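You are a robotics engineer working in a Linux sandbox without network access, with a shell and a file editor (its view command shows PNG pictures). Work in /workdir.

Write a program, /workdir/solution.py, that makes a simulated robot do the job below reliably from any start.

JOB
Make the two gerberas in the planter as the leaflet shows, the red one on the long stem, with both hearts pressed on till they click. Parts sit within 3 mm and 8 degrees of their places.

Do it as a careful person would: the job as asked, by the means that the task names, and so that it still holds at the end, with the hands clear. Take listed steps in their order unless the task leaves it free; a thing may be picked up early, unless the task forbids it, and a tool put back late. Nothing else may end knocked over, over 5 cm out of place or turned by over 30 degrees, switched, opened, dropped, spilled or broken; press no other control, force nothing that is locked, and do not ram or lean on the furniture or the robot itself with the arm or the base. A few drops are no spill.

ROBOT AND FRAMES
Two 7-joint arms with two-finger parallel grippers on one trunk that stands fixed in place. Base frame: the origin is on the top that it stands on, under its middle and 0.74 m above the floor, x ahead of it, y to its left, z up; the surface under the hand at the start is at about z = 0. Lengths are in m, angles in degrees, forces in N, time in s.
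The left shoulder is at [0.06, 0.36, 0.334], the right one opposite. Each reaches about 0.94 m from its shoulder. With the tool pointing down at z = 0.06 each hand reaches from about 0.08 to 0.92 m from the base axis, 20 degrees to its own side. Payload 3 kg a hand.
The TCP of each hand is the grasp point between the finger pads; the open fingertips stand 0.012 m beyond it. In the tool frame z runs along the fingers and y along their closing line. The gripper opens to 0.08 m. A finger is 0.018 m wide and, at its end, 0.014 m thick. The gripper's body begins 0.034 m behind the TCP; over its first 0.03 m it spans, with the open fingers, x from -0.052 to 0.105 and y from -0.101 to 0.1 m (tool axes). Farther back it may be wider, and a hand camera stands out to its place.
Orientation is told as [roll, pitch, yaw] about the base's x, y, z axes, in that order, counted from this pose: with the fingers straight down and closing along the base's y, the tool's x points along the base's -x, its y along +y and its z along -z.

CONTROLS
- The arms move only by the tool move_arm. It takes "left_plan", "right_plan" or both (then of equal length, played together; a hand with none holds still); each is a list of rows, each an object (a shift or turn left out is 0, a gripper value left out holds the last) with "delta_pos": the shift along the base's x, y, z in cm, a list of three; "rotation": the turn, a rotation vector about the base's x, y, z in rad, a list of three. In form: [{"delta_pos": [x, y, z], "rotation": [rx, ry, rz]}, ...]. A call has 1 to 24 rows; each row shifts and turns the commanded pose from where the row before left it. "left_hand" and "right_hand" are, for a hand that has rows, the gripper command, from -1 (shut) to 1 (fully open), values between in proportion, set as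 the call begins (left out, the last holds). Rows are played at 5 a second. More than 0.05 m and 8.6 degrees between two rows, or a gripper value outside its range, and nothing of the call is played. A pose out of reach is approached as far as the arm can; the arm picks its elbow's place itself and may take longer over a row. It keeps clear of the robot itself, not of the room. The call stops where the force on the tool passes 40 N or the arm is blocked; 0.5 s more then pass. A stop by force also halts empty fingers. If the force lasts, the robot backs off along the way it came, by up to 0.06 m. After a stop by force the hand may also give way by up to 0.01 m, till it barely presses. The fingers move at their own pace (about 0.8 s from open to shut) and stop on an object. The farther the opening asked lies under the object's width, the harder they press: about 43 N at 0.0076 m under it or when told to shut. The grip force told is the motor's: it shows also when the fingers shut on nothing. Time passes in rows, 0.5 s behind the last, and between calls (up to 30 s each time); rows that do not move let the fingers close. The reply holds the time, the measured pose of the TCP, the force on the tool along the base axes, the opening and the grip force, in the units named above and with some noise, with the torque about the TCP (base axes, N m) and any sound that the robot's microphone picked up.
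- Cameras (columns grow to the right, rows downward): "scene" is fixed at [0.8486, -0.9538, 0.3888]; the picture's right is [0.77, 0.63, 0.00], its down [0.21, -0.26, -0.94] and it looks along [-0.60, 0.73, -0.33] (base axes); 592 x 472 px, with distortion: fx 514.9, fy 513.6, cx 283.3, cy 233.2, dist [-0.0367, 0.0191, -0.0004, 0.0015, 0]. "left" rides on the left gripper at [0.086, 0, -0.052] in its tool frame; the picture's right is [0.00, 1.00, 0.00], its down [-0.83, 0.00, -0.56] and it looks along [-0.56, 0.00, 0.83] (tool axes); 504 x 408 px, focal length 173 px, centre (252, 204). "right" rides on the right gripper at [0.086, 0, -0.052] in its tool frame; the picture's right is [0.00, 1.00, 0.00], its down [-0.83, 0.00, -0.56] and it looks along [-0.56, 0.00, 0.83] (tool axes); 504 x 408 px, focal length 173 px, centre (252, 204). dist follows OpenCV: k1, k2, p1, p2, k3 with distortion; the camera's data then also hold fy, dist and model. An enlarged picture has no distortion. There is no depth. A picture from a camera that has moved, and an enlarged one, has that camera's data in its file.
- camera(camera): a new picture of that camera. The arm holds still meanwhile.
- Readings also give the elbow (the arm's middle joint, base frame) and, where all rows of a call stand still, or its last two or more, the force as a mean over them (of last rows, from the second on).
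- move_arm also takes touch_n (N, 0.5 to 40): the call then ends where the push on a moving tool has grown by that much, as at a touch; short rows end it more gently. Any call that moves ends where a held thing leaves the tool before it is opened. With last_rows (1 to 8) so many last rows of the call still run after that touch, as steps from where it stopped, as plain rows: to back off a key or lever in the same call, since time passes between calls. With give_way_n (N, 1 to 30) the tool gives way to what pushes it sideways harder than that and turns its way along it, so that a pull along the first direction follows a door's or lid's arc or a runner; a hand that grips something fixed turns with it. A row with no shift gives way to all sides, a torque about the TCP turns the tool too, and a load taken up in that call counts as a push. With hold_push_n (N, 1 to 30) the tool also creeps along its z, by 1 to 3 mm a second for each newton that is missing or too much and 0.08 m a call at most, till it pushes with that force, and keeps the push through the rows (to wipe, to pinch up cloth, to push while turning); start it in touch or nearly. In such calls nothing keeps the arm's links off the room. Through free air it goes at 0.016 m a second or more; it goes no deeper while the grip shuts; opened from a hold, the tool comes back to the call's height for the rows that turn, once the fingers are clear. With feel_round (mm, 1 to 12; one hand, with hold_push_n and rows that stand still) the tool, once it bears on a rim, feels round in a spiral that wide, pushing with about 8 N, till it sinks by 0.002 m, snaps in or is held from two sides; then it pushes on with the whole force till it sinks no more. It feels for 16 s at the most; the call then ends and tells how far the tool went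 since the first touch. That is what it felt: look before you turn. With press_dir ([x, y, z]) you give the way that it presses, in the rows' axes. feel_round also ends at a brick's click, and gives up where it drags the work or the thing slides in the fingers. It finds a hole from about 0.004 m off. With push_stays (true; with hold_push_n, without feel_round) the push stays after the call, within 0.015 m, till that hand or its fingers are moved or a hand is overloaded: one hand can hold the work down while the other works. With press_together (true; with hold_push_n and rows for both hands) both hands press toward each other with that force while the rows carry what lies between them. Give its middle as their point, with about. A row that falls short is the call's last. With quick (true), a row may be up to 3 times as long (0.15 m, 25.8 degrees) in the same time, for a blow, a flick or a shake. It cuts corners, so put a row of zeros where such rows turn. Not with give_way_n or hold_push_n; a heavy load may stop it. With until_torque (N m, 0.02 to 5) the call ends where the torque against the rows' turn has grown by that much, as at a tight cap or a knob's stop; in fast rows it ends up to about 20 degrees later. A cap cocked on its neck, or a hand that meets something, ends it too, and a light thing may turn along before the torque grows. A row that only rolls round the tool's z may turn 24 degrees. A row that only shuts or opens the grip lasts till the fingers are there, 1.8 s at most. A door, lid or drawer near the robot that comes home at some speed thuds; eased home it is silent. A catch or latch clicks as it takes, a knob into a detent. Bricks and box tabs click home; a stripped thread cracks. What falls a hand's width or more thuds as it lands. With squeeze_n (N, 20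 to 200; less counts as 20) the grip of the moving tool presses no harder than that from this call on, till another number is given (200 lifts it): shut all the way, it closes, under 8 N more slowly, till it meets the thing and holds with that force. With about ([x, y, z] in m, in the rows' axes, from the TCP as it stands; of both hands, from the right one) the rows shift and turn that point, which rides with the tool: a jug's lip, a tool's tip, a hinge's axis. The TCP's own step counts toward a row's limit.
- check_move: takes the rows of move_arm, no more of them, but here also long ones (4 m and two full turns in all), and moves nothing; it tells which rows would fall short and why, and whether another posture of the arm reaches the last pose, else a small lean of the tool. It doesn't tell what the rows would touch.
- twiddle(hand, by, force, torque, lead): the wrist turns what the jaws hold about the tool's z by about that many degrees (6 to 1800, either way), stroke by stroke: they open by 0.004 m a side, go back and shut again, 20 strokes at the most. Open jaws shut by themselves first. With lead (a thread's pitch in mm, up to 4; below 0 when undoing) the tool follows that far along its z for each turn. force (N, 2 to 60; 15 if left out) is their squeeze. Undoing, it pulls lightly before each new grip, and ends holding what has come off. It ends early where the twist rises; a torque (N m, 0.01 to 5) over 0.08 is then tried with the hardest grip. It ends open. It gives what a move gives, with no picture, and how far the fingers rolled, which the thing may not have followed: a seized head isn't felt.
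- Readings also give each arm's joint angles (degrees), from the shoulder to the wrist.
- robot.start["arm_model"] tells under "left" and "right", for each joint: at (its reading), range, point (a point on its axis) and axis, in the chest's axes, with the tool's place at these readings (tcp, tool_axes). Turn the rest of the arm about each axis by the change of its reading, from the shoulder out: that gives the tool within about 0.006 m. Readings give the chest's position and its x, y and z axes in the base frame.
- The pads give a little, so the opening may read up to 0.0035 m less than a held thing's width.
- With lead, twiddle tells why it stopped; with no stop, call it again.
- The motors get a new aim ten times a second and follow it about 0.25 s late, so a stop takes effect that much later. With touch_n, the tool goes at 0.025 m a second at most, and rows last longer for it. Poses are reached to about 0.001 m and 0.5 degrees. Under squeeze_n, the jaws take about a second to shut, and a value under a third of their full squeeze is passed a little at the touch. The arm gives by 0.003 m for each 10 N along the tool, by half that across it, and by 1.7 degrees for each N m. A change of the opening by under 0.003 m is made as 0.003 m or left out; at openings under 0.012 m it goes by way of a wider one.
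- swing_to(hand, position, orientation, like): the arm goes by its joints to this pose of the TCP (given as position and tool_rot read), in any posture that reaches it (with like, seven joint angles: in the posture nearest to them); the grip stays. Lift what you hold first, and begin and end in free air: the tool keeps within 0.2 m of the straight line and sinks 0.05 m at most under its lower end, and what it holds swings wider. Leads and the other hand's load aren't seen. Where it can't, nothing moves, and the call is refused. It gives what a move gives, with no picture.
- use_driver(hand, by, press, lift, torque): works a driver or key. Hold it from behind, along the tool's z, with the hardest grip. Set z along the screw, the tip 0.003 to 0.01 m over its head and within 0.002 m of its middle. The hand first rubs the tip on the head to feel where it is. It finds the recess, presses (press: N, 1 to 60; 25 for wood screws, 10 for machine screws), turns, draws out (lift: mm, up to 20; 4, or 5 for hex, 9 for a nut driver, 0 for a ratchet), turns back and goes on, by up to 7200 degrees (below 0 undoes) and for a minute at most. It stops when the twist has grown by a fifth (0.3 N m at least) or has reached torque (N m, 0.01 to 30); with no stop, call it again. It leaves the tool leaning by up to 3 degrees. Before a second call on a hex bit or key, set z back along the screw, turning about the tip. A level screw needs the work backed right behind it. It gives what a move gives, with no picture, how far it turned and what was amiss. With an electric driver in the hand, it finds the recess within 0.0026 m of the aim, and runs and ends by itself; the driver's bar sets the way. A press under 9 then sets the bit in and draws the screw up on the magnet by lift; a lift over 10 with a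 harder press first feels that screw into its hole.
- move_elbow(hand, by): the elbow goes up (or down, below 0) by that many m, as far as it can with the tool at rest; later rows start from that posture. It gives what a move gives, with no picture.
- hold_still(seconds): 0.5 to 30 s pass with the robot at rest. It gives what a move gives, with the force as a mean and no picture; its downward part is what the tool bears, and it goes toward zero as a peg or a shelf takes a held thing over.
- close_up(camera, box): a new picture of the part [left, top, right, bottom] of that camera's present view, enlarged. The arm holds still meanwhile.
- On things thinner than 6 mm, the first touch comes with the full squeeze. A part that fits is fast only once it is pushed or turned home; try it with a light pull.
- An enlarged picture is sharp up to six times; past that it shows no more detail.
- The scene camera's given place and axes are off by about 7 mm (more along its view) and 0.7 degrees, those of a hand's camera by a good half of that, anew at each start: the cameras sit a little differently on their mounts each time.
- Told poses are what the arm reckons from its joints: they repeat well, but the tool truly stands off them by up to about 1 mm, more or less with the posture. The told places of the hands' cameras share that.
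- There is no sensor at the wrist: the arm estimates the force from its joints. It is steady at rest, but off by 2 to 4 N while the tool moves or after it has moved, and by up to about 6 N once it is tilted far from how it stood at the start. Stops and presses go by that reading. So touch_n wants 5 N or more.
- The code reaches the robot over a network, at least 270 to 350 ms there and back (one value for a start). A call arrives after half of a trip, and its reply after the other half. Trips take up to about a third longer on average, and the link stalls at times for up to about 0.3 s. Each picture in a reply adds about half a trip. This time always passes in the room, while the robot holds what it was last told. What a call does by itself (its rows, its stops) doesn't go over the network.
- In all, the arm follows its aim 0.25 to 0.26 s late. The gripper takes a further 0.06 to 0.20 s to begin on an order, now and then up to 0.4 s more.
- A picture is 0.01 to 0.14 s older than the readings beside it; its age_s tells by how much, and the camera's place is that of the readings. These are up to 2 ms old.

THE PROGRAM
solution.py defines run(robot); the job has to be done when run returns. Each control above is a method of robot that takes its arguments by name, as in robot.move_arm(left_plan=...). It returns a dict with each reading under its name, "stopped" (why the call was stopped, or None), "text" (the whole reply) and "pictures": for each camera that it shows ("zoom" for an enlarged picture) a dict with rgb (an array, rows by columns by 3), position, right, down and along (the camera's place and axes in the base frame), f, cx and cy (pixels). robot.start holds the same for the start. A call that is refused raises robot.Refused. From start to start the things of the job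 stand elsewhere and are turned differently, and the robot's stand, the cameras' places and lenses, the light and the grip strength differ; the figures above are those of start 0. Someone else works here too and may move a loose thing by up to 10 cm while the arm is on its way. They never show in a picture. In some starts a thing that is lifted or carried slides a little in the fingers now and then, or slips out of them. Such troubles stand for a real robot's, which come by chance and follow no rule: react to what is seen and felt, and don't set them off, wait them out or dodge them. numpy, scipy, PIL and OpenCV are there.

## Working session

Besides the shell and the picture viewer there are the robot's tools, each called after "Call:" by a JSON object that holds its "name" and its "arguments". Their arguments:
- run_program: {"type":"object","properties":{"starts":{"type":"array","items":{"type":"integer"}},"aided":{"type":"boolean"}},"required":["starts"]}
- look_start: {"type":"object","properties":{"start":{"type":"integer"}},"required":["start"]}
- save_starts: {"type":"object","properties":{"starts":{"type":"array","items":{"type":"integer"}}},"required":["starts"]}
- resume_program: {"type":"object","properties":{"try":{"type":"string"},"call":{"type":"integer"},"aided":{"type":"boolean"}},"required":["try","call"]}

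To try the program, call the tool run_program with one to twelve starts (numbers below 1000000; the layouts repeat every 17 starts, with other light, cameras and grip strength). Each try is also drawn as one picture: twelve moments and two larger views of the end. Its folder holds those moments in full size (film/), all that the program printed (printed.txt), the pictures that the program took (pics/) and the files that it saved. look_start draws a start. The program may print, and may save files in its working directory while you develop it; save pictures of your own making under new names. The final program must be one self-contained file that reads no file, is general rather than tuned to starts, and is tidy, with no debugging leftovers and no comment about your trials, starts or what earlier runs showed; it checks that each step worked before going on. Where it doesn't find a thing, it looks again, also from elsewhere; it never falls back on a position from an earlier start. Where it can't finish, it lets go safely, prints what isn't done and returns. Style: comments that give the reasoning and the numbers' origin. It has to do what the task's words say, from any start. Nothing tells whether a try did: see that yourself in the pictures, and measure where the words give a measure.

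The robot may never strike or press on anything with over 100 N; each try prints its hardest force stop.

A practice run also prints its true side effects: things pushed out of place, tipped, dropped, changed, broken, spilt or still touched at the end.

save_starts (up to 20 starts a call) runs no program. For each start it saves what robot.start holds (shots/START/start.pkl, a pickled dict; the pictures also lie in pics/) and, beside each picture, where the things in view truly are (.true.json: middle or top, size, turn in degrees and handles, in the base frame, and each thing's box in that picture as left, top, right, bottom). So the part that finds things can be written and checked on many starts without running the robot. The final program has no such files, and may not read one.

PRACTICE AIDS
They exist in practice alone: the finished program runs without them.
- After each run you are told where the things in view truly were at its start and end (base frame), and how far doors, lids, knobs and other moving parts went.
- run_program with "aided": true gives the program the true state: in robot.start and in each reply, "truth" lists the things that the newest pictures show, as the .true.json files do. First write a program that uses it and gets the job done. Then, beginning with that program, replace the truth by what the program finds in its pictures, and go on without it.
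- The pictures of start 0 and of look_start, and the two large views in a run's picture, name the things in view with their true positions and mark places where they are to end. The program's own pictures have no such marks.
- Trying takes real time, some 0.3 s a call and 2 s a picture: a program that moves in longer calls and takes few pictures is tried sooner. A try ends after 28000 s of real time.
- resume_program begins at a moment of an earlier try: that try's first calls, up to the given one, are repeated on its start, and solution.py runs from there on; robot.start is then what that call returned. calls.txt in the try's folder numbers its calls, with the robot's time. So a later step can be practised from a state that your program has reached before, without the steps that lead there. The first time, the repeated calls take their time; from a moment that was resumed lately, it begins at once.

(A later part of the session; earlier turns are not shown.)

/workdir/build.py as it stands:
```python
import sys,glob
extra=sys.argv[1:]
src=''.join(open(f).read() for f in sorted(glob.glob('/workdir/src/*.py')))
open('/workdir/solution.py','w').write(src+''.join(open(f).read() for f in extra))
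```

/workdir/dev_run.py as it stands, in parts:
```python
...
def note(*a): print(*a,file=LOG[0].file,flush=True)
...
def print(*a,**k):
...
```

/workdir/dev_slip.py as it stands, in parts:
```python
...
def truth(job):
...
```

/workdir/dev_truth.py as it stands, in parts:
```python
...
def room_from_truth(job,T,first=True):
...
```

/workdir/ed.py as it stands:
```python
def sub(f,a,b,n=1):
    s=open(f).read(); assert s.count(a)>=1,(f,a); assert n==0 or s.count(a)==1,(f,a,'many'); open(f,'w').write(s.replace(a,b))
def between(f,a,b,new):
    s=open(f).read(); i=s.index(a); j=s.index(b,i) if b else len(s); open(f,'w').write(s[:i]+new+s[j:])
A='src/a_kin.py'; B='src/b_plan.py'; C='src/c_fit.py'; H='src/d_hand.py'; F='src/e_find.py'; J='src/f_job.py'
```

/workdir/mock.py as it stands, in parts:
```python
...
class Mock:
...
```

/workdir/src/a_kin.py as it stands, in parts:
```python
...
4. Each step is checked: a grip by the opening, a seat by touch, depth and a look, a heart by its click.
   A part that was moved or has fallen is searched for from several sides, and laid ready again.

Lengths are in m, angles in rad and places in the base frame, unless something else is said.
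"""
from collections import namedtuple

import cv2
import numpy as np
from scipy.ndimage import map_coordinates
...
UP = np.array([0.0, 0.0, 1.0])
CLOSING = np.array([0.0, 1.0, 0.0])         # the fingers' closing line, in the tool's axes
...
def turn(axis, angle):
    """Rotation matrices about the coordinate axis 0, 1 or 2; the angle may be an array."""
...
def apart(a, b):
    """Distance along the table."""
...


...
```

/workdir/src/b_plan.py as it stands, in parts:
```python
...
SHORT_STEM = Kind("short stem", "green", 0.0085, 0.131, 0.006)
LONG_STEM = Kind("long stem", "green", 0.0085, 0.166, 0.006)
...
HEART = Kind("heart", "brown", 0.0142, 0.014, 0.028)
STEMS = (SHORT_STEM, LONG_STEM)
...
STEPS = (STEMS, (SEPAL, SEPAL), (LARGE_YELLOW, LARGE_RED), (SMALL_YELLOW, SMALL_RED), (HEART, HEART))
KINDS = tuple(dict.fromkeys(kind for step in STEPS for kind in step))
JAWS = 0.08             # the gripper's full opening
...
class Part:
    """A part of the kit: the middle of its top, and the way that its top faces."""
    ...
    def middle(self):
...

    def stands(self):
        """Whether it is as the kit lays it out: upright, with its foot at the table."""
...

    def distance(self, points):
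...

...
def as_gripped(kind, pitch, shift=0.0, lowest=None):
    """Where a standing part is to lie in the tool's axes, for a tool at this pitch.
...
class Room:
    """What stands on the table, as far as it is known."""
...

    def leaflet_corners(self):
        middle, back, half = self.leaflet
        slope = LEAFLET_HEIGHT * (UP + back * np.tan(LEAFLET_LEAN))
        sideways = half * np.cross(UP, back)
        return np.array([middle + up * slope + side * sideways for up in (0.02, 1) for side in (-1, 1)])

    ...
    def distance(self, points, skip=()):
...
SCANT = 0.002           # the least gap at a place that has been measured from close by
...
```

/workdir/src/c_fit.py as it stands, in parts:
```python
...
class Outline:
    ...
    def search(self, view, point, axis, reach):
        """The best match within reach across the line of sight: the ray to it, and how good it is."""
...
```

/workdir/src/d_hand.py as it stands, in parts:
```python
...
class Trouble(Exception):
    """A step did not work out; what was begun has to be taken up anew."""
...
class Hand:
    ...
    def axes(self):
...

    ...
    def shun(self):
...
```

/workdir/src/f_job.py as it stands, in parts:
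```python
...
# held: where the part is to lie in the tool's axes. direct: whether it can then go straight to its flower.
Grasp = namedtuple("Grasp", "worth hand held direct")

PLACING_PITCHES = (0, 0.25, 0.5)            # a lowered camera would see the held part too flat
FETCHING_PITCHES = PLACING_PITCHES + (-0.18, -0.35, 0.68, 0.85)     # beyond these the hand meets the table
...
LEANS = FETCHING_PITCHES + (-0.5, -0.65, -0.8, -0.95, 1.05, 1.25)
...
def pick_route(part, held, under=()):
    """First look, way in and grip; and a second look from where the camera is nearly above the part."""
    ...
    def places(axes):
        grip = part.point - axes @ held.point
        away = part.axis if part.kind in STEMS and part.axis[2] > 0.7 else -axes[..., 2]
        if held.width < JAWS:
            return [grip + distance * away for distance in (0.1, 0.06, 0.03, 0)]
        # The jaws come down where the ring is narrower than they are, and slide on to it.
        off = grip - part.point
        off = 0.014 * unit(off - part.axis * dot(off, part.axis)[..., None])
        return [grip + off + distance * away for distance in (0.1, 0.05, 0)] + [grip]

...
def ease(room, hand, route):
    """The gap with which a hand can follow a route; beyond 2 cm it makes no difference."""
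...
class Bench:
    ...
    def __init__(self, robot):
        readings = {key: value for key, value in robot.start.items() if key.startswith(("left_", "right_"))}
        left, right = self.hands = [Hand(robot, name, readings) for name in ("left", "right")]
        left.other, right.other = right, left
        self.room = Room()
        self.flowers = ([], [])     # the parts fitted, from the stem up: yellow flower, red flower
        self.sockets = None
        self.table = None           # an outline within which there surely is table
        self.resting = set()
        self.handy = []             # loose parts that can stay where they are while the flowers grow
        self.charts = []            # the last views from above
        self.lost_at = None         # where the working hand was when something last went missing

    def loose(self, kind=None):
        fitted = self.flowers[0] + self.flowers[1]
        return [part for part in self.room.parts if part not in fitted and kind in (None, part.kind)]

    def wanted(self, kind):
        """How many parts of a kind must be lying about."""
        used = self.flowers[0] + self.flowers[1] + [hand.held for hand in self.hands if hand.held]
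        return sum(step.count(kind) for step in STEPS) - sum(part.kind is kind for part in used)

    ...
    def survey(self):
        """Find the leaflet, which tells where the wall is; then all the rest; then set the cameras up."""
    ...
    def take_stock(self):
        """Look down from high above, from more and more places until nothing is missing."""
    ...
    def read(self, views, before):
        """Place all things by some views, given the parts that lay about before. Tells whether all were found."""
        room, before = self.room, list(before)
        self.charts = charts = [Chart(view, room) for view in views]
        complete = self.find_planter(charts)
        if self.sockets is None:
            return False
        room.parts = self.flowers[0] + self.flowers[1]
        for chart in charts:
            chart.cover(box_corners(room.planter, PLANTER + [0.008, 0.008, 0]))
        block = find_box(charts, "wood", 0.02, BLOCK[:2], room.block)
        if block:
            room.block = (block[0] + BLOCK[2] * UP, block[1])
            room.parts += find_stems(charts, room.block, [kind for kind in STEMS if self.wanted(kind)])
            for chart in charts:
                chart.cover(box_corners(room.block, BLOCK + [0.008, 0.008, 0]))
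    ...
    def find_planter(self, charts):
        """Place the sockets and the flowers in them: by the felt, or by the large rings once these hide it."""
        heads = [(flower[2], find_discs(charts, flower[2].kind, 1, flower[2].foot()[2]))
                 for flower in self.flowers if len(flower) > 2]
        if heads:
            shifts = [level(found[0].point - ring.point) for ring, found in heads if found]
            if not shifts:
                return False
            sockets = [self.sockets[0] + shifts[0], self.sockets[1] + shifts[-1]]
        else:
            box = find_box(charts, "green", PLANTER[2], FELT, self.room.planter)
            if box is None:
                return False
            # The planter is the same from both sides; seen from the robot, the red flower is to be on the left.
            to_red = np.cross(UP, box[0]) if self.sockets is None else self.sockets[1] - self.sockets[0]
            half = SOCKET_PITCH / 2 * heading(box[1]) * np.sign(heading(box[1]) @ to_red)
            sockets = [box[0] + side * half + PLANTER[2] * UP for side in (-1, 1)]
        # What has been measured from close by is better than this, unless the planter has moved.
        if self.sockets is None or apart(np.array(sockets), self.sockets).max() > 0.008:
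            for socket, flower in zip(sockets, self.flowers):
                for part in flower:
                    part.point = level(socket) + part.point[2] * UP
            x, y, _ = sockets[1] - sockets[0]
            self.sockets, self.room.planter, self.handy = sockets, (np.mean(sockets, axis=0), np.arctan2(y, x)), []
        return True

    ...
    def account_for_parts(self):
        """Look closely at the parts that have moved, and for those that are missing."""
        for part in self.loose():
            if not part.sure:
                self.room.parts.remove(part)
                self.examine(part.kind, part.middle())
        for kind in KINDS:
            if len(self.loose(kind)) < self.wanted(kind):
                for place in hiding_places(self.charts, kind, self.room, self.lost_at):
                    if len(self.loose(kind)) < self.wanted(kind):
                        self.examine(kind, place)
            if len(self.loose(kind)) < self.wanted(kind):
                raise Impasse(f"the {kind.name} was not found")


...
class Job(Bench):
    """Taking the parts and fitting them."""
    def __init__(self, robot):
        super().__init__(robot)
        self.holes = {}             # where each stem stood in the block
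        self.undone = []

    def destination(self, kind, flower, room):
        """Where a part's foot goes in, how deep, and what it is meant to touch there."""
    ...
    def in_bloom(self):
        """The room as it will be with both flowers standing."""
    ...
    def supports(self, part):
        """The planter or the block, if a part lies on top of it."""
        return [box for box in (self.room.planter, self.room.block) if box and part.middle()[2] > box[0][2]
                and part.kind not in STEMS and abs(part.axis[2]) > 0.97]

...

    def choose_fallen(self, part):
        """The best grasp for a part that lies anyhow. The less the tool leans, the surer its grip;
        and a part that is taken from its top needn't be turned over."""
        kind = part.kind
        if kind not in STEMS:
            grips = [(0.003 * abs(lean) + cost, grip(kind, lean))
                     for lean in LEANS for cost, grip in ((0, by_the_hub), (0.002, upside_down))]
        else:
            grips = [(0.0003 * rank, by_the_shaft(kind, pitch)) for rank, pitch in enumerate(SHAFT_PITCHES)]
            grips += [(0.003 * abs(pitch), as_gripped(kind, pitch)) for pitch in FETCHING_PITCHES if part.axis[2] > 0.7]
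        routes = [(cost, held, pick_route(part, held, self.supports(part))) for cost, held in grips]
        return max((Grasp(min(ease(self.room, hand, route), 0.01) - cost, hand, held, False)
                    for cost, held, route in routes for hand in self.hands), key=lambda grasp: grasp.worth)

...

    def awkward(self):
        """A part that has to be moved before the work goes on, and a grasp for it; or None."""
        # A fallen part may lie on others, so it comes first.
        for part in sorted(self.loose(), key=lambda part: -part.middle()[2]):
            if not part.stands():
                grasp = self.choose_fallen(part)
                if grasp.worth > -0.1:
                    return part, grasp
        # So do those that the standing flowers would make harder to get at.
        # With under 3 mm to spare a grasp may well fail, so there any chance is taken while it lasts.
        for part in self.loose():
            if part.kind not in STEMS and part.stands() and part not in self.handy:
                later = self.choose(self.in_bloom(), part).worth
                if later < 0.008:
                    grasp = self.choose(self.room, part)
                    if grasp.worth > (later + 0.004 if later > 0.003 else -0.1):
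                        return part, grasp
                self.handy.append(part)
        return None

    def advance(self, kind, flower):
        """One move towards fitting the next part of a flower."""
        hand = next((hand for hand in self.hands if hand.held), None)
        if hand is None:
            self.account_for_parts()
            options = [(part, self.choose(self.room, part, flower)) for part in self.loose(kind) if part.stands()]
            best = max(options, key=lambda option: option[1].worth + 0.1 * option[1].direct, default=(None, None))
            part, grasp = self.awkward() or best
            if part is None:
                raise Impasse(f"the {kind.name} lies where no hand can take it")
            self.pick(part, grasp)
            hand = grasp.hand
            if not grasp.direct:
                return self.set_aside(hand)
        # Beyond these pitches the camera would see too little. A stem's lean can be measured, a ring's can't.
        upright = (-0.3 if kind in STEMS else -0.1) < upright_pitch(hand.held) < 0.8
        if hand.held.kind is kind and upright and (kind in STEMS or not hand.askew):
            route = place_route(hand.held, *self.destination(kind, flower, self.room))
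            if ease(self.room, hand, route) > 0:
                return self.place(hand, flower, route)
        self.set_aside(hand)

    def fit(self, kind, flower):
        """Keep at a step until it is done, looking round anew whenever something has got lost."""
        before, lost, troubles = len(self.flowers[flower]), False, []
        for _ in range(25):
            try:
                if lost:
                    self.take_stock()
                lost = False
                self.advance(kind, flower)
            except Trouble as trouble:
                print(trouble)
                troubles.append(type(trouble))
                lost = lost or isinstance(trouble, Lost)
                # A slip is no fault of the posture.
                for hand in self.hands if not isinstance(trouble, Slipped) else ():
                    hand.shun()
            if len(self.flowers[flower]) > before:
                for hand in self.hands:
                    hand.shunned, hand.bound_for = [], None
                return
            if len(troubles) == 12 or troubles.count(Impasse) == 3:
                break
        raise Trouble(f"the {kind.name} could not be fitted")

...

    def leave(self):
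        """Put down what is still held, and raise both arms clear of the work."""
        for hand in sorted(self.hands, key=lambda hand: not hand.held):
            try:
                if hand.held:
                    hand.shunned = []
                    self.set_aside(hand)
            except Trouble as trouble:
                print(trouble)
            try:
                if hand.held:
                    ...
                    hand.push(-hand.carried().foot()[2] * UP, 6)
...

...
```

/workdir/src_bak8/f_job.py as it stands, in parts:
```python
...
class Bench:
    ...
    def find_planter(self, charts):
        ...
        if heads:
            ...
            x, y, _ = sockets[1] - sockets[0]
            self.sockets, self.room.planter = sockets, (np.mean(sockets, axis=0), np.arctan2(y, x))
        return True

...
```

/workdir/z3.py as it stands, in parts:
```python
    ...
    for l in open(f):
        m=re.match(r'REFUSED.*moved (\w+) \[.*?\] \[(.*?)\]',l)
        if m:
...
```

```bash
cd /workdir; cp -r src src_bak9; cat > /tmp/e.py <<'EOF'
from ed import *
sub(A,'''from collections import namedtuple
''','''from collections import namedtuple
from copy import copy
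from itertools import product
''')
sub(A,'''   A part that was moved or has fallen is searched for from several sides, and laid ready again.
''','''   A part that was moved or has fallen is searched for from several sides, and laid ready again;
   if the flowers keep the hands from it, they are taken apart as far as need be.
''')
sub(B,'''    def leaflet_corners(self):''','''    def without(self, parts):
        room = copy(self)
        room.parts = [part for part in self.parts if part not in parts]
        return room

    def leaflet_corners(self):''')
sub(J,'''        away = part.axis if part.kind in STEMS and part.axis[2] > 0.7 else -axes[..., 2]
''','''        # A stem has to leave its hole, and a ring its pin, along the axis; both reach higher than 9 cm.
        away = part.axis if part.axis[2] > 0.7 and part.point[2] > 0.09 else -axes[..., 2]
''')
sub(J,'''        room = Room()
        room.leaflet, room.planter, room.block = self.room.leaflet, self.room.planter, self.room.block
        room.parts = [part for part in self.loose() if part.kind not in STEMS]
''','''        room = self.room.without(self.fitted() + self.loose(SHORT_STEM) + self.loose(LONG_STEM))
''')
sub(J,'''    def loose(self, kind=None):
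        fitted = self.flowers[0] + self.flowers[1]
        return [part for part in self.room.parts if part not in fitted and kind in (None, part.kind)]
''','''    def fitted(self):
        return self.flowers[0] + self.flowers[1]

    def loose(self, kind=None):
        return [part for part in self.room.parts if part not in self.fitted() and kind in (None, part.kind)]
''')
sub(J,'used = self.flowers[0] + self.flowers[1] + [','used = self.fitted() + [')
sub(J,'room.parts = self.flowers[0] + self.flowers[1]','room.parts = self.fitted()')
sub(J,'''        self.handy = []             # loose parts that can stay where they are while the flowers grow
''','')
sub(J,'''        self.undone = []
''','''        self.handy = []             # loose parts that can stay where they are while the flowers grow
        self.undone = []
''')
sub(J,'''self.sockets, self.room.planter, self.handy = sockets, (np.mean(sockets, axis=0), np.arctan2(y, x)), []''','''self.sockets, self.room.planter = sockets, (np.mean(sockets, axis=0), np.arctan2(y, x))''')
sub(J,'''        """The planter or the block, if a part lies on top of it."""
''','''        """The planter or the block, if a part lies on top of it; for a fitted part, what it is fitted to."""
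        for flower in self.flowers:
            if part in flower:
                return flower + [self.room.planter] * (part.kind in STEMS)
''')
sub(J,'''    def choose_fallen(self, part):''','''    def choose_fallen(self, room, part):''')
sub(J,'''Grasp(min(ease(self.room, hand, route), 0.01) - cost''','''Grasp(min(ease(room, hand, route), 0.01) - cost''')
sub(J,'''        self.room.parts.remove(part)
        if kind in STEMS and part.stands():''','''        for parts in (self.room.parts, *self.flowers):
            if part in parts:
                parts.remove(part)
        if kind in STEMS and part.stands():''')
between(J,'    def awkward(self):','    def advance(self','''    def in_the_way(self, part):
        """The first of the fewest fitted parts that have to come off for a hand to get at a loose one,
        and a grasp for it; or None. A heart that has clicked stays on."""
        choose = self.choose if part.stands() else self.choose_fallen
        tops = [[flower[k:] for k in range(len(flower) + 1)] if len(flower) < len(STEPS) else [[]]
                for flower in self.flowers]
        for off in sorted((yellow + red for yellow, red in product(*tops)), key=len)[1:]:
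            if choose(self.room.without(off), part).worth > SCANT:
                top = off[-1]
                grasps = [Grasp(ease(self.room, hand, pick_route(top, held, self.supports(top))) - 0.008 * pitch,
                                hand, held, False)
                          for pitch in PLACING_PITCHES for held in [as_gripped(top.kind, pitch)] for hand in self.hands]
                return top, max(grasps, key=lambda grasp: grasp.worth)
        return None

    def awkward(self):
        """A part that has to be moved before the work goes on, and a grasp for it; or None."""
        blocked = []
        # A fallen part may lie on others, so it comes first.
        for part in sorted(self.loose(), key=lambda part: -part.middle()[2]):
            if not part.stands():
                grasp = self.choose_fallen(self.room, part)
                if grasp.worth > NO_WAY:
                    return part, grasp
                blocked.append(part)
        # So do those that the standing flowers would make harder to get at.
        # With under 3 mm to spare a grasp may well fail, so there any chance is taken while it lasts.
        for part in self.loose():
            if part.kind not in STEMS and part.stands() and part not in self.handy:
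                later = self.choose(self.in_bloom(), part).worth
                if later < 0.008:
                    grasp = self.choose(self.room, part)
                    if grasp.worth > (later + 0.004 if later > 0.003 else NO_WAY):
                        return part, grasp
                (self.handy if later > NO_WAY else blocked).append(part)
        return next(filter(None, map(self.in_the_way, blocked)), None)

''')
sub(J,'''Grasp = namedtuple("Grasp", "worth hand held direct")
''','''Grasp = namedtuple("Grasp", "worth hand held direct")
NO_WAY = -0.1           # a grasp is worth about its gap, and less than this only if there is no posture for it
''')
between(J,'    def fit(self, kind, flower):','    def leave(self):','''    def fit(self, count):
        """Keep at it until so many parts are fitted, looking round anew whenever something has got lost."""
        lost, troubles = False, []
        for _ in range(40):
            flower = int(len(self.flowers[1]) < len(self.flowers[0]))
            kind = STEPS[len(self.flowers[flower])][flower]
            try:
                if lost:
                    self.take_stock()
                lost = False
                self.advance(kind, flower)
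            except Trouble as trouble:
                print(trouble)
                troubles.append(type(trouble))
                lost, self.handy = lost or isinstance(trouble, Lost), []
                # A slip is no fault of the posture.
                for hand in self.hands if not isinstance(trouble, Slipped) else ():
                    hand.shun()
            if len(self.fitted()) == count:
                for hand in self.hands:
                    hand.shunned, hand.bound_for = [], None
                return
            if len(troubles) == 12 or troubles.count(Impasse) == 3:
                break
        raise Trouble(f"the {kind.name} could not be fitted")

    def work(self):
        self.survey()
        for count in range(2 * len(STEPS)):
            self.fit(count + 1)

''')
EOF
PYTHONPATH=. python3 /tmp/e.py; awk 'length>120' src/*.py; cat w9.py; cat mock.py | head -80
```

```text
from mock import *
for n in map(int,sys.argv[1:]):
    j=Job(Mock(n)); room_from_truth(j,truth(n)); out=[]
    for k,step in enumerate(STEPS):
        for f,kind in enumerate(step):
            part,g=max([(p,j.choose(j.room,p,f)) for p in j.loose(kind)],key=lambda o:o[1].worth+.1*o[1].direct)
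            pl=max(ease(j.room,h,place_route(as_gripped(kind,p),*j.destination(kind,f,j.room))) for h in j.hands for p in (0,.25,.5))
            out.append('%s%s%.0f/%.0f'%(g.hand.name[0],'' if g.direct else '*',1000*g.worth,1000*pl))
            j.room.parts.remove(part); mouth,depth,_=j.destination(kind,f,j.room); q=Part(kind,mouth+(kind.height-depth)*UP); j.flowers[f].append(q); j.room.parts.append(q)
    print(n,' '.join(out),flush=True)
import pickle,time,sys,copy
for f in 'src/a_kin.py src/b_plan.py src/c_fit.py src/d_hand.py src/e_find.py src/e_find_z.py src/f_job.py dev_truth.py'.split(): exec(compile(open(f).read(),f,'exec'))
from truth import truth
class Mock:
    class Refused(Exception): pass
    def __init__(s,n):
        s.start=pickle.load(open(f'shots/{n}/start.pkl','rb')); s.A={k:Arm(k,s.start) for k in('left','right')}
        s.q={k:np.radians(s.start[k+'_joint angles'])*s.A[k].sign for k in s.A}; s.w={k:.08 for k in s.A}; s.n=0; s.swings=0
    def reply(s):
        s.n+=1; r={'stopped':None,'text':''}
        for k,a in s.A.items():
            p,R=a.frames(s.q[k])[6]; r[k+'_position']=p.tolist(); r[k+'_tool_rot']=Rotation.from_matrix(R@TOOL_DOWN).as_euler('xyz',degrees=True).tolist()
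            r[k+'_joint angles']=np.degrees(s.q[k]*a.sign).tolist(); r[k+'_width']=s.w[k]
        return r
    def swing_to(s,hand,position,orientation,like): s.swings+=1; s.q[hand]=np.radians(like)*s.A[hand].sign; return s.reply()
    def check_move(s,**k): return {'stopped':None}
    def move_arm(s,touch_n=None,**k):
        for n,a in s.A.items():
            if n+'_hand' in k: s.w[n]=(k[n+'_hand']+1)*.04
            if n+'_plan' in k:
                p,R=a.frames(s.q[n])[6]
                for row in k[n+'_plan']:
                    p=p+np.array(row.get('delta_pos',[0,0,0]))/100; R=Rotation.from_rotvec(row.get('rotation',[0,0,0])).as_matrix()@R
                if k[n+'_plan']!=[{}]:
                    s.q[n]=track(a,s.q[n],p,R)
        return s.reply()
def jac(arm,q):
    F=arm.frames(q); p=F[6][0]; J=np.zeros((6,7))
    for k,(o,r) in enumerate(F):
        ax=r[:,1] if k%2 else r[:,2]
        if k==6: o=p
        J[:3,k]=np.cross(ax,p-o); J[3:,k]=ax
    return J
def track(arm,q,p1,a1,W=np.ones(7)):
    p0,a0=arm.frames(q)[6]; rv=Rotation.from_matrix(a1@a0.T).as_rotvec(); n=int(np.linalg.norm(p1-p0)/.01+np.linalg.norm(rv)/.05)+2
    for t in np.r_[np.linspace(0,1,n)[1:],1,1]:
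        p,a=arm.frames(q)[6]; e=np.r_[p0+t*(p1-p0)-p,Rotation.from_matrix(Rotation.from_rotvec(t*rv).as_matrix()@a0@a.T).as_rotvec()]
        q=q+W*(np.linalg.pinv(jac(arm,q)*W)@e)
    return q
rows=[]
```

```bash
cd /workdir; cat > u3.py <<'EOF'
from mock import *
rng=np.random.default_rng(int(sys.argv[1]))
for n in map(int,sys.argv[2:]):
    j=Job(Mock(n)); room_from_truth(j,truth(n)); out=[]
    for k,step in enumerate(STEPS):
        for f,kind in enumerate(step):
            part=j.loose(kind)[0]; j.room.parts.remove(part)
            if kind not in STEMS:
                for where in ('felt','beside'):
                    mid,yaw=j.room.planter
                    for _ in range(100):
                        off=[rng.uniform(-.09,.09),rng.uniform(-.03,.03),0] if where=='felt' else [rng.uniform(-.1,.1),rng.choice([-1,1])*(.037+kind.radius+rng.uniform(0,.02)),-.052]
                        foot=mid+turn(2,yaw)@off
                        if j.room.distance(foot+.012*UP,[j.room.planter])>kind.radius: break
                    up=rng.random()<.6
                    p=Part(kind,foot+kind.height*UP) if up else Part(kind,foot,-UP)
                    j.room.parts.append(p); t=time.time()
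                    ch=j.choose if p.stands() else j.choose_fallen
                    w=ch(j.room,p).worth
                    if w>NO_WAY: r='ok'
                    else:
                        o=j.in_the_way(p); r='FAIL' if o is None else 'undo(%s %.0f)'%(o[0].kind.name.split()[0],1000*o[1].worth)
                    out.append(f"{kind.name.split()[0]}{f}{where[0]}{'^' if up else 'v'}:{r}"+(' %.0fs'%(time.time()-t) if r!='ok' else ''))
                    j.room.parts.remove(p)
            mouth,depth,_=j.destination(kind,f,j.room); q=Part(kind,mouth+(kind.height-depth)*UP); j.flowers[f].append(q); j.room.parts.append(q)
    print(n,' '.join(out),flush=True)
EOF
export OMP_NUM_THREADS=1 OPENBLAS_NUM_THREADS=1; (timeout 560 python3 u3.py 1 0 2 4 6 8 > o1.txt 2>&1 &) ; timeout 560 python3 u3.py 2 1 3 5 7 12 > o2.txt 2>&1; sleep 5; cat o1.txt o2.txt
```

```text
0 sepal0f^:ok sepal0bv:ok sepal1f^:ok sepal1b^:ok large0f^:ok large0b^:FAIL 48s large1fv:undo(sepal 20) 14s large1b^:ok small0fv:ok small0b^:ok small1f^:ok small1b^:ok heart0f^:undo(small 20) 22s heart0bv:FAIL 51s heart1f^:undo(small 20) 13s heart1b^:ok
2 sepal0fv:ok sepal0b^:ok sepal1fv:ok sepal1bv:ok large0fv:undo(sepal 20) 12s large0b^:ok large1fv:undo(large 20) 14s large1b^:ok small0f^:ok small0bv:ok small1fv:ok small1bv:ok heart0f^:ok heart0b^:ok heart1fv:undo(small 20) 15s heart1b^:FAIL 56s
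4 sepal0f^:ok sepal0b^:FAIL 27s sepal1fv:ok sepal1b^:ok large0f^:undo(sepal 20) 6s large0b^:ok large1fv:undo(sepal 20) 17s large1b^:ok small0fv:ok small0b^:ok small1f^:undo(large 20) 26s small1b^:ok heart0f^:ok heart0b^:undo(small 20) 68s heart1f^:ok heart1bv:undo(small 20) 11s
1 sepal0f^:ok sepal0b^:ok sepal1fv:ok sepal1b^:ok large0fv:undo(sepal 20) 10s large0bv:ok large1fv:undo(sepal 20) 18s large1bv:ok small0f^:ok small0bv:ok small1fv:undo(large 20) 27s small1bv:ok heart0f^:ok heart0b^:ok heart1fv:ok heart1b^:ok
3 sepal0f^:undo(short 20) 5s sepal0b^:FAIL 25s sepal1f^:ok sepal1b^:FAIL 38s large0f^:ok large0b^:ok large1f^:ok large1bv:ok small0fv:ok small0b^:ok small1fv:ok small1b^:ok heart0fv:ok heart0b^:ok heart1f^:ok heart1bv:FAIL 10s
5 sepal0f^:ok sepal0b^:FAIL 24s sepal1fv:ok sepal1bv:ok large0f^:ok large0b^:FAIL 48s large1f^:ok large1b^:FAIL 56s small0f^:ok small0bv:ok small1f^:ok small1b^:FAIL 104s heart0f^:ok heart0bv:ok heart1f^:undo(small 20) 8s heart1bv:ok
```

```bash
cd /workdir; sed -i "s|out.append(f\"{kind|if r=='FAIL': print('  fail',kind.name,foot.round(3),'up',up,'planter',mid.round(3),'plinth %.3f'%min(to_plinth(foot,h.arm.shoulder) for h in j.hands),'mast %.3f'%to_mast(foot),'other %.3f'%j.room.distance(foot+.012*UP,[j.room.planter,p]),'side %.3f'%(abs(off[1])-.037),flush=True)\n                    out.append(f\"{kind|" u3.py; sed -i 's/for where in (.felt.,.beside.):/for where in ("beside",):/' u3.py; export OMP_NUM_THREADS=1 OPENBLAS_NUM_THREADS=1; (timeout 500 python3 u3.py 1 0 2 4 6 8 10 14 16 > o1.txt 2>&1 &) ; timeout 500 python3 u3.py 2 1 3 5 7 12 13 15 > o2.txt 2>&1; sleep 5; grep -h "fail" o1.txt o2.txt; grep -c "b.:" o1.txt o2.txt
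```

```text
  fail sepal ring [ 0.184 -0.236  0.   ] up False planter [ 0.245 -0.263  0.052] plinth 0.098 mast 0.249 other 0.081 side 0.029
  fail sepal ring [ 0.164 -0.271  0.   ] up False planter [ 0.245 -0.263  0.052] plinth 0.059 mast 0.267 other 0.069 side 0.035
  fail large yellow ring [ 0.161 -0.249  0.   ] up False planter [ 0.245 -0.263  0.052] plinth 0.072 mast 0.246 other 0.086 side 0.046
  fail large red ring [ 0.165 -0.223  0.   ] up False planter [ 0.245 -0.263  0.052] plinth 0.095 mast 0.227 other 0.096 side 0.052
  fail heart [0.325 0.13  0.   ] up False planter [0.337 0.206 0.052] plinth 0.273 mast 0.283 other 0.026 side 0.018
  fail small red ring [0.223 0.248 0.   ] up True planter [0.273 0.178 0.052] plinth 0.119 mast 0.281 other 0.068 side 0.046
  fail heart [0.209 0.206 0.   ] up False planter [0.273 0.178 0.052] plinth 0.136 mast 0.241 other 0.043 side 0.031
  fail heart [0.243 0.235 0.   ] up True planter [0.273 0.178 0.052] plinth 0.144 mast 0.282 other 0.060 side 0.022
  fail large red ring [0.107 0.017 0.   ] up False planter [0.178 0.099 0.052] plinth 0.254 mast 0.058 other 0.058 side 0.056
  fail heart [ 0.134 -0.234  0.   ] up False planter [ 0.22  -0.165  0.052] plinth 0.068 mast 0.220 other 0.062 side 0.023
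  fail sepal ring [ 0.172 -0.338  0.   ] up False planter [ 0.238 -0.271  0.052] plinth 0.036 mast 0.329 other 0.061 side 0.030
  fail small red ring [ 0.158 -0.249  0.   ] up False planter [ 0.238 -0.271  0.052] plinth 0.070 mast 0.245 other 0.081 side 0.043
  fail heart [ 0.169 -0.313  0.   ] up False planter [ 0.238 -0.271  0.052] plinth 0.041 mast 0.306 other 0.066 side 0.033
  fail small red ring [ 0.186 -0.287  0.   ] up False planter [ 0.264 -0.294  0.052] plinth 0.067 mast 0.292 other 0.077 side 0.038
  fail heart [ 0.178 -0.359  0.   ] up True planter [ 0.264 -0.294  0.052] plinth 0.040 mast 0.351 other 0.058 side 0.018
  fail heart [ 0.195 -0.325  0.   ] up True planter [ 0.264 -0.294  0.052] plinth 0.062 mast 0.329 other 0.046 side 0.015
  fail heart [0.204 0.301 0.   ] up True planter [0.257 0.232 0.052] plinth 0.077 mast 0.314 other 0.056 side 0.025
  fail sepal ring [ 0.239 -0.322  0.   ] up False planter [ 0.316 -0.239  0.052] plinth 0.105 mast 0.349 other 0.077 side 0.045
o1.txt:3
o2.txt:5
```

```bash
cd /workdir; cat > u4.py <<'EOF'
from mock import *
import re
cases=[l for f in ('o1.txt','o2.txt') for l in open(f) if 'fail' in l]
mids={n:np.array([t for t in truth(n) if 'planter' in t['name']][0]['centre']) if isinstance(truth(n),list) else None for n in range(17)}
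jobs={}
for n in range(17):
    j=Job(Mock(n)); room_from_truth(j,truth(n)); jobs[n]=j
for l in cases[int(sys.argv[1])::2]:
    name=re.search(r'fail (.*?) \[',l)[1]; foot,mid=[np.array(list(map(float,x.split()))) for x in re.findall(r'\[(.*?)\]',l)]; up='up True' in l
    kind=[k for k in KINDS if k.name==name][0]
    n=min(jobs,key=lambda n:apart(jobs[n].room.planter[0],mid)); j=jobs[n]
    room=j.room.without([p for p in j.room.parts if p.kind in STEMS or KINDS.index(p.kind)<KINDS.index(kind)])
    p=Part(kind,foot+kind.height*UP) if up else Part(kind,foot,-UP)
    def best(grips): return max((ease(room,h,pick_route(p,g)),name) for name,g in grips for h in j.hands)
    def ud(lean,lowest,dx=0,dy=0):
        u=as_gripped(kind,lean,dy,lowest=lowest); held=Part(kind,u.foot()+[dx,0,0],-u.axis); held.width=min(2*kind.radius,JAWS)
        if held.width==JAWS: held.point+=(0.015+0.009*np.cos(lean)**2)*np.cross(held.axis,CLOSING)*np.sign(lean or 1)
        return held
    def upg(lean,lowest,dx=0,dy=0):
        u=as_gripped(kind,lean,dy,lowest=lowest); u.point=u.point+[dx,0,0]; return u
    g=upg if up else ud
    base=best([(f'{l}',g(l,None if up else .0022)) for l in LEANS[:9]])
    hi=best([(f'{l}',g(l,.006)) for l in LEANS[:9]])
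    dx=best([(f'{l} {d}',g(l,.006,d)) for l in (0,.12,.25,-.18) for d in (-.005,.005)])
    dy=best([(f'{l} {d}',g(l,.006,0,d)) for l in (0,.25,-.18,.5) for d in (-.022,.022)]) if up or kind is HEART else (-1,'')
    print(n,name,foot,up,'base %.3f %s'%base,'| high %.3f %s'%hi,'| dx %.3f %s'%dx,'| dy %.3f %s'%dy,flush=True)
EOF
sed -i '/^mids=/d' u4.py; export OMP_NUM_THREADS=1 OPENBLAS_NUM_THREADS=1; (timeout 500 python3 u4.py 0 > o3.txt 2>&1 &) ; timeout 500 python3 u4.py 1 > o4.txt 2>&1; sleep 8; cat o3.txt o4.txt
```

```text
0 sepal ring [ 0.184 -0.236  0.   ] False base -1.000 0.85 | high -1.000 0.85 | dx -1.000 0.25 0.005 | dy -1.000 
0 large yellow ring [ 0.161 -0.249  0.   ] False base -1.000 0.85 | high -1.000 0.85 | dx -1.000 0.25 0.005 | dy -1.000 
2 heart [0.325 0.13  0.   ] False base 0.004 0.25 | high 0.006 0.25 | dx 0.005 0.12 0.005 | dy 0.006 0.25 0.022
4 heart [0.209 0.206 0.   ] False base 0.002 0.25 | high 0.005 0 | dx 0.016 0.12 0.005 | dy 0.010 0.25 -0.022
6 large red ring [0.107 0.017 0.   ] False base -1.000 0.85 | high -1.000 0.85 | dx -1.000 0.25 0.005 | dy -1.000 
5 sepal ring [ 0.172 -0.338  0.   ] False base -1.000 0.85 | high -1.000 0.85 | dx -1.000 0.25 0.005 | dy -1.000 
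5 heart [ 0.169 -0.313  0.   ] False base -1.000 0.85 | high -1.000 0.85 | dx -1.000 0.25 0.005 | dy -1.000 0.5 0.022
7 heart [ 0.178 -0.359  0.   ] True base -1.000 0.85 | high -1.000 0.85 | dx -1.000 0.25 0.005 | dy -1.000 0.5 0.022
12 heart [0.204 0.301 0.   ] True base -1.000 0.85 | high -1.000 0.85 | dx -1.000 0.25 0.005 | dy -1.000 0.5 0.022
0 sepal ring [ 0.164 -0.271  0.   ] False base -1.000 0.85 | high -1.000 0.85 | dx -1.000 0.25 0.005 | dy -1.000 
0 large red ring [ 0.165 -0.223  0.   ] False base -1.000 0.85 | high -1.000 0.85 | dx -1.000 0.25 0.005 | dy -1.000 
4 small red ring [0.223 0.248 0.   ] True base -1.000 0.85 | high -1.000 0.85 | dx 0.004 0.12 -0.005 | dy 0.006 0.25 0.022
4 heart [0.243 0.235 0.   ] True base -1.000 0.85 | high 0.005 0 | dx 0.003 0.12 0.005 | dy 0.004 0 -0.022
3 heart [ 0.134 -0.234  0.   ] False base -1.000 0.85 | high -1.000 0.85 | dx -1.000 0.25 0.005 | dy -1.000 0.5 0.022
5 small red ring [ 0.158 -0.249  0.   ] False base -1.000 0.85 | high -1.000 0.85 | dx -1.000 0.25 0.005 | dy -1.000 
7 small red ring [ 0.186 -0.287  0.   ] False base -1.000 0.85 | high -1.000 0.85 | dx -1.000 0.25 0.005 | dy -1.000 
7 heart [ 0.195 -0.325  0.   ] True base -1.000 0.85 | high -1.000 0.85 | dx -1.000 0.25 0.005 | dy -1.000 0.5 0.022
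13 sepal ring [ 0.239 -0.322  0.   ] False base -1.000 0.85 | high 0.005 0 | dx 0.014 0.12 -0.005 | dy -1.000 
```

```bash
cd /workdir; cat > dev_inject4.py <<'EOF'

# ---- development only: pretend that a heart can't be reached while one flower stands
_choose=Job.choose; BLOCKED=[]
def choose(self,room,part,flower=None):
    if len(self.fitted())==8 and not BLOCKED:
        k=int(abs(self.hands[0].robot.start['pictures']['scene']['position'][0])*1e4)%2
        BLOCKED.extend([self.loose(HEART)[0],k]); self.handy=[]; note('>>> INJECT blocked by flower',k)
    g=_choose(self,room,part,flower)
    if BLOCKED and part is BLOCKED[0] and any(apart(p.point,self.sockets[BLOCKED[1]])<.01 for p in room.parts): return g._replace(worth=-1)
    return g
Job.choose=choose
EOF
python3 build.py dev_truth.py dev_log.py dev_run.py dev_inject4.py
```

```text
(no output)
```

Call:
{"name": "run_program", "arguments": {"starts": [182,174,175]}}

```text
start 182: the program ran to its end; ended at 1067 s after 682 calls; force stops 0; side effects: none; picture: runs/046_start182/film.png
truly, at the start (base frame, m): stick planter middle [0.257, 0.232, 0.026], turned -7.0 degrees; long green stem middle [0.475, 0.077, 0.083], turned -61.0 degrees; green sepal ring middle [0.66, 0.385, 0.006], turned -51.0 degrees; large red petal ring middle [0.432, 0.302, 0.006], turned -59.0 degrees; small red petal ring middle [0.068, -0.095, 0.006], turned -115.0 degrees; short green stem middle [0.388, 0.028, 0.066], turned -61.0 degrees; green sepal ring middle [0.084, 0.144, 0.006], turned -155.0 degrees; large yellow petal ring middle [0.273, -0.023, 0.006], turned -122.0 degrees; small yellow petal ring middle [0.571, 0.267, 0.006], turned -120.0 degrees; brown flower heart middle [0.493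, 0.187, 0.007], turned -145.0 degrees; brown flower heart middle [0.139, 0.083, 0.007], turned -12.0 degrees; leaflet middle [0.597, -0.041, 0.133], turned -133.0 degrees; stem block middle [0.432, 0.053, 0.015], turned -151.0 degrees
truly, at the end (base frame, m): stick planter middle [0.257, 0.232, 0.026], turned -7.0 degrees; long green stem middle [0.48, 0.183, 0.007], turned -66.0 degrees; green sepal ring middle [0.242, 0.12, 0.006], turned 153.0 degrees; large red petal ring middle [0.446, 0.325, 0.006], turned 86.0 degrees; small red petal ring middle [0.242, -0.016, 0.006], turned -115.0 degrees; short green stem middle [0.315, 0.226, 0.086], turned -46.0 degrees; green sepal ring middle [0.315, 0.226, 0.116], turned -135.0 degrees; large yellow petal ring middle [0.315, 0.226, 0.127], turned -137.0 degrees; small yellow petal ring middle [0.314, 0.226, 0.138], turned 49.0 degrees; brown flower heart middle [0.483, 0.203, 0.007], turned -138.0 degrees; brown flower heart middle [0.142, 0.082, 0.007], turned 33.0 degrees
the large red ring is not where it was
the heart has slipped out of the fingers
the long stem lies where no hand can take it
the long stem lies where no hand can take it
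the long stem lies where no hand can take it
the long stem could not be fitted
Not done: the yellow flower lacks its heart; the red flower lacks its long stem, sepal ring, large red ring, small red ring, heart

start 174: the program ran to its end; ended at 1171 s after 686 calls; force stops 0; side effects: none; picture: runs/046_start174/film.png
truly, at the start (base frame, m): stick planter middle [0.273, 0.178, 0.026], turned -128.0 degrees; long green stem middle [0.433, 0.125, 0.083], turned -46.0 degrees; green sepal ring middle [0.343, 0.392, 0.006], turned -34.0 degrees; large red petal ring middle [0.532, 0.303, 0.006], turned -162.0 degrees; small red petal ring middle [0.202, -0.219, 0.006], turned -152.0 degrees; short green stem middle [0.36, 0.056, 0.066], turned -46.0 degrees; green sepal ring middle [0.127, 0.067, 0.006], turned -36.0 degrees; large yellow petal ring middle [0.285, -0.032, 0.006], turned -46.0 degrees; small yellow petal ring middle [0.652, 0.422, 0.006], turned -52.0 degrees; brown flower heart middle [0.404, 0.257, 0.007], turned -96.0 degrees; brown flower heart middle [0.152, 0.208, 0.007], turned -57.0 degrees; leaflet middle [0.586, 0.01, 0.133], turned -131.0 degrees; stem block middle [0.397, 0.091, 0.015], turned -136.0 degrees
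truly, at the end (base frame, m): stick planter middle [0.273, 0.178, 0.026], turned -128.0 degrees; long green stem middle [0.308, 0.223, 0.103], turned -25.0 degrees; green sepal ring middle [0.237, 0.132, 0.116], turned -88.0 degrees; large red petal ring middle [0.309, 0.223, 0.162], turned -157.0 degrees; small red petal ring middle [0.308, 0.223, 0.173], turned 77.0 degrees; short green stem middle [0.236, 0.132, 0.086], turned 76.0 degrees; green sepal ring middle [0.308, 0.223, 0.151], turned -67.0 degrees; large yellow petal ring middle [0.237, 0.132, 0.127], turned -36.0 degrees; small yellow petal ring middle [0.237, 0.132, 0.138], turned -149.0 degrees; brown flower heart middle [0.236, 0.132, 0.151], turned -95.0 degrees; brown flower heart middle [0.308, 0.223, 0.186], turned -73.0 degrees
the small yellow ring has slipped out of the fingers
Both gerberas are made.

start 175: the program ran to its end; ended at 1337 s after 812 calls; force stops 0; side effects: none; picture: runs/046_start175/film.png
truly, at the start (base frame, m): stick planter middle [0.238, -0.271, 0.026], turned 91.0 degrees; long green stem middle [0.349, -0.09, 0.083], turned 23.0 degrees; green sepal ring middle [0.063, -0.226, 0.006], turned -173.0 degrees; large red petal ring middle [0.225, -0.024, 0.006], turned 129.0 degrees; small red petal ring middle [0.489, -0.402, 0.006], turned -55.0 degrees; short green stem middle [0.388, -0.182, 0.066], turned 23.0 degrees; green sepal ring middle [0.344, -0.386, 0.006], turned 138.0 degrees; large yellow petal ring middle [0.61, -0.256, 0.006], turned -123.0 degrees; small yellow petal ring middle [0.29, 0.22, 0.006], turned -169.0 degrees; brown flower heart middle [0.085, 0.016, 0.007], turned -164.0 degrees; brown flower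 heart middle [0.477, -0.206, 0.007], turned 111.0 degrees; leaflet middle [0.596, 0.008, 0.133], turned -45.0 degrees; stem block middle [0.368, -0.136, 0.015], turned -67.0 degrees
truly, at the end (base frame, m): stick planter middle [0.238, -0.271, 0.026], turned 91.0 degrees; long green stem middle [0.237, -0.213, 0.103], turned 3.0 degrees; green sepal ring middle [0.236, -0.214, 0.151], turned 167.0 degrees; large red petal ring middle [0.237, -0.214, 0.162], turned 113.0 degrees; small red petal ring middle [0.236, -0.213, 0.173], turned -20.0 degrees; short green stem middle [0.239, -0.329, 0.086], turned -74.0 degrees; green sepal ring middle [0.239, -0.329, 0.116], turned -83.0 degrees; large yellow petal ring middle [0.239, -0.329, 0.127], turned -150.0 degrees; small yellow petal ring middle [0.239, -0.329, 0.138], turned -75.0 degrees; brown flower heart middle [0.239, -0.329, 0.151], turned -111.0 degrees; brown flower heart middle [0.237, -0.214, 0.186], turned 76.0 degrees
the fingers missed the small yellow ring
the heart has slipped out of the fingers
Both gerberas are made.
```

```bash
cd /workdir; grep -n "PICK\|>>>\|SLIDE" runs/046_start182/log.txt | sed -n '/INJECT/,$p' | cut -c1-170;  awk '/INJECT/{s=1} s&&/PICK long/{c=1} c' runs/046_start182/log.txt | head -34 | cut -c1-190
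```

```text
638:>>> INJECT blocked by flower 1
639:PICK small red ring [0.199 0.239 0.178] right worth 0.020 pitch 0.00 False tilt 0
665:PICK large red ring [0.199 0.239 0.167] right worth 0.020 pitch 0.00 False tilt 0
684:PICK sepal ring [0.199 0.239 0.156] right worth 0.020 pitch 0.00 False tilt 0
702:PICK long stem [0.199 0.239 0.186] right worth 0.020 pitch 0.00 False tilt 0
715:SLIDE [ 0.1  0.8 17.8] [3.9 0.5 0.1]
724:PICK heart [0.141 0.081 0.014] right worth 0.020 pitch 0.00 False tilt 0
745:>>> the heart has slipped out of the fingers
810:>>> SEARCH heart [0.144 0.079 0.007] score 2.22 [0.142 0.081 0.007] tilt 0 pics 178
820:>>> SEARCH heart [0.484 0.203 0.007] score 1.77 [0.483 0.203 0.007] tilt 0 pics 181
829:>>> SEARCH long stem [0.475 0.075 0.083] score 0.38 [0.431 0.12  0.103] tilt 114 pics 184
839:>>> SEARCH long stem [0.474 0.18  0.01 ] score 1.70 [0.481 0.183 0.008] tilt 88 pics 187
840:>>> the long stem lies where no hand can take it
906:>>> SEARCH long stem [0.481 0.183 0.008] score 1.79 [0.482 0.183 0.007] tilt 88 pics 234
907:>>> the long stem lies where no hand can take it
971:>>> SEARCH long stem [0.482 0.183 0.007] score 1.72 [0.482 0.183 0.007] tilt 88 pics 281
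972:>>> the long stem lies where no hand can take it
973:>>> the long stem could not be fitted
976:>>> Not done: the yellow flower lacks its heart; the red flower lacks its long stem, sepal ring, large red ring, small red ring, heart
PICK long stem [0.199 0.239 0.186] right worth 0.020 pitch 0.00 False tilt 0
436 1041s move_arm right grip<pick<pick t=704.9 [0.2414,0.1195,0.0967] [0.0,-0.1,64.8] F[1.2,-1.2,0.3] w=0.02 q=[69,18,0,135,0,27,5]  
437 1044s swing_to right swing<follow<travel t=707.0 [0.2426,0.1809,0.1922] [1.6,2.6,103.7] F[-0.6,-1.7,-0.1] w=0.02 q=[70,16,1,119,0,48,-32] dq=0.9  
438 1046s swing_to right swing<follow<travel t=708.4 [0.1989,0.2395,0.2685] [-0.1,0.2,110.1] F[0.1,-1.9,-1.8] w=0.02 q=[73,15,5,108,-2,57,-32] dq=4.6  
439 1046s check_move right can_go<approach<pick  
440 1051s move_arm right go<pick<pick t=712.4 [0.1987,0.2386,0.1972] [0.0,-0.2,110.0] F[-0.4,-0.8,3.4] w=0.02 q=[75,20,2,112,-1,47,-32]  
441 1053s move_arm right go<pick<pick t=714.3 [0.1987,0.2384,0.1702] [0.0,-0.2,110.0] F[-0.7,1.0,2.4] w=0.02 q=[74,23,3,113,-1,44,-32]  
442 1055s move_arm right go<settle<pick t=715.4 [0.1993,0.2391,0.1676] [0.0,-0.2,110.0] F[-1.0,0.7,2.0] w=0.02 q=[74,23,3,113,-1,44,-32]  
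443 1057s move_arm right grip<close_on<pick t=716.8 [0.1992,0.2392,0.1679] [0.0,-0.3,110.0] F[-1.0,0.6,2.3] w=0.0053 q=[74,23,3,113,-1,44,-32]  
444 1061s move_arm right go<pick<pick t=718.5 [0.1991,0.2387,0.2686] [0.0,-0.2,110.0] F[-1.5,0.0,-0.1] w=0.0053 q=[73,15,4,109,-1,56,-32]  
445 1063s close_up right look_at<remeasure<remeasure #125  
446 1065s close_up right look_at<remeasure<remeasure #126  
447 1066s close_up right look_at<remeasure<remeasure #127  
SLIDE [ 0.1  0.8 17.8] [3.9 0.5 0.1]
448 1073s swing_to right swing<follow<travel t=723.0 [0.1945,0.1429,0.4498] [0.3,0.1,107.5] F[0.0,0.0,-0.9] w=0.0053 q=[70,-8,5,110,1,78,-33] dq=5.0  
449 1078s swing_to right swing<follow<travel t=725.5 [0.4763,0.0862,0.2364] [0.0,3.6,80.3] F[0.7,-2.1,-0.5] w=0.0053 q=[53,18,-6,109,0,56,-33] dq=1.2  
450 1079s check_move right can_go<approach<put_back  
451 1083s move_arm right go<put_back<set_aside t=728.0 [0.4748,0.076,0.205] [0.0,3.6,79.8] F[-0.9,-0.6,0.7] w=0.0053 q=[52,19,-6,112,0,52,-33]  
452 1088s move_arm right push<put_back<set_aside t=730.6 [0.4749,0.076,0.1918] [0.0,3.6,79.8] F[-1.9,-3.0,2.5] w=0.0053 q=[52,20,-6,112,0,50,-33] stopped in row 9 (right hand): the force on 
453 1090s move_arm right go<put_back<set_aside t=732.4 [0.4754,0.0752,0.1921] [0.0,3.6,79.8] F[-2.0,-2.5,1.8] w=0.0053 q=[52,20,-6,112,0,50,-33]  
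454 1092s move_arm right grip<let_go<put_back t=733.7 [0.4751,0.0754,0.1905] [0.0,3.6,79.8] F[-2.4,-2.5,1.6] w=0.0184 q=[52,20,-6,112,0,50,-33]  {'heard': 'thud'}
455 1093s move_arm right go<rise<put_back t=735.1 [0.4756,0.0751,0.2815] [0.0,3.6,79.8] F[-1.7,0.8,1.4] w=0.0184 q=[52,14,-5,108,-1,62,-33]  
PICK heart [0.141 0.081 0.014] right worth 0.020 pitch 0.00 False tilt 0
456 1096s move_arm right grip<pick<pick t=737.9 [0.4756,0.0755,0.2811] [0.0,3.6,79.8] F[-1.5,0.9,1.8] w=0.0423 q=[52,14,-5,108,-1,62,-33]  
457 1098s swing_to right swing<follow<travel t=740.1 [0.322,0.1077,0.1763] [-1.8,3.8,80.7] F[1.4,-2.4,0.4] w=0.0423 q=[40,13,22,127,-11,44,-11] dq=0.2  
458 1099s swing_to right swing<follow<travel t=741.9 [0.1409,0.081,0.1141] [-0.1,-0.1,85.0] F[0.3,-2.7,2.3] w=0.0423 q=[28,12,48,147,-22,26,10] dq=0.6  
459 1099s check_move right can_go<approach<pick  
460 1100s close_up right look_at<measure<pick #128  
   sight 0.89 [-2.9  1.4  0. ] measure
461 1100s check_move right can_go<measure<pick  
462 1103s move_arm right go<measure<pick t=747.3 [0.1465,0.1419,0.054] [0.1,0.1,85.0] F[-1.5,-2.2,2.2] w=0.0423 q=[42,30,34,132,-37,27,22]  
463 1104s close_up right look_at<measure<pick #129  
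   sight 0.90 [ 0.5 -0.3  0. ] measure
464 1106s move_arm right go<pick<pick t=751.1 [0.1385,0.0823,0.0458] [0.0,0.0,85.0] F[-1.2,-0.6,-0.6] w=0.0423 q=[41,25,32,143,-40,20,24]  
```

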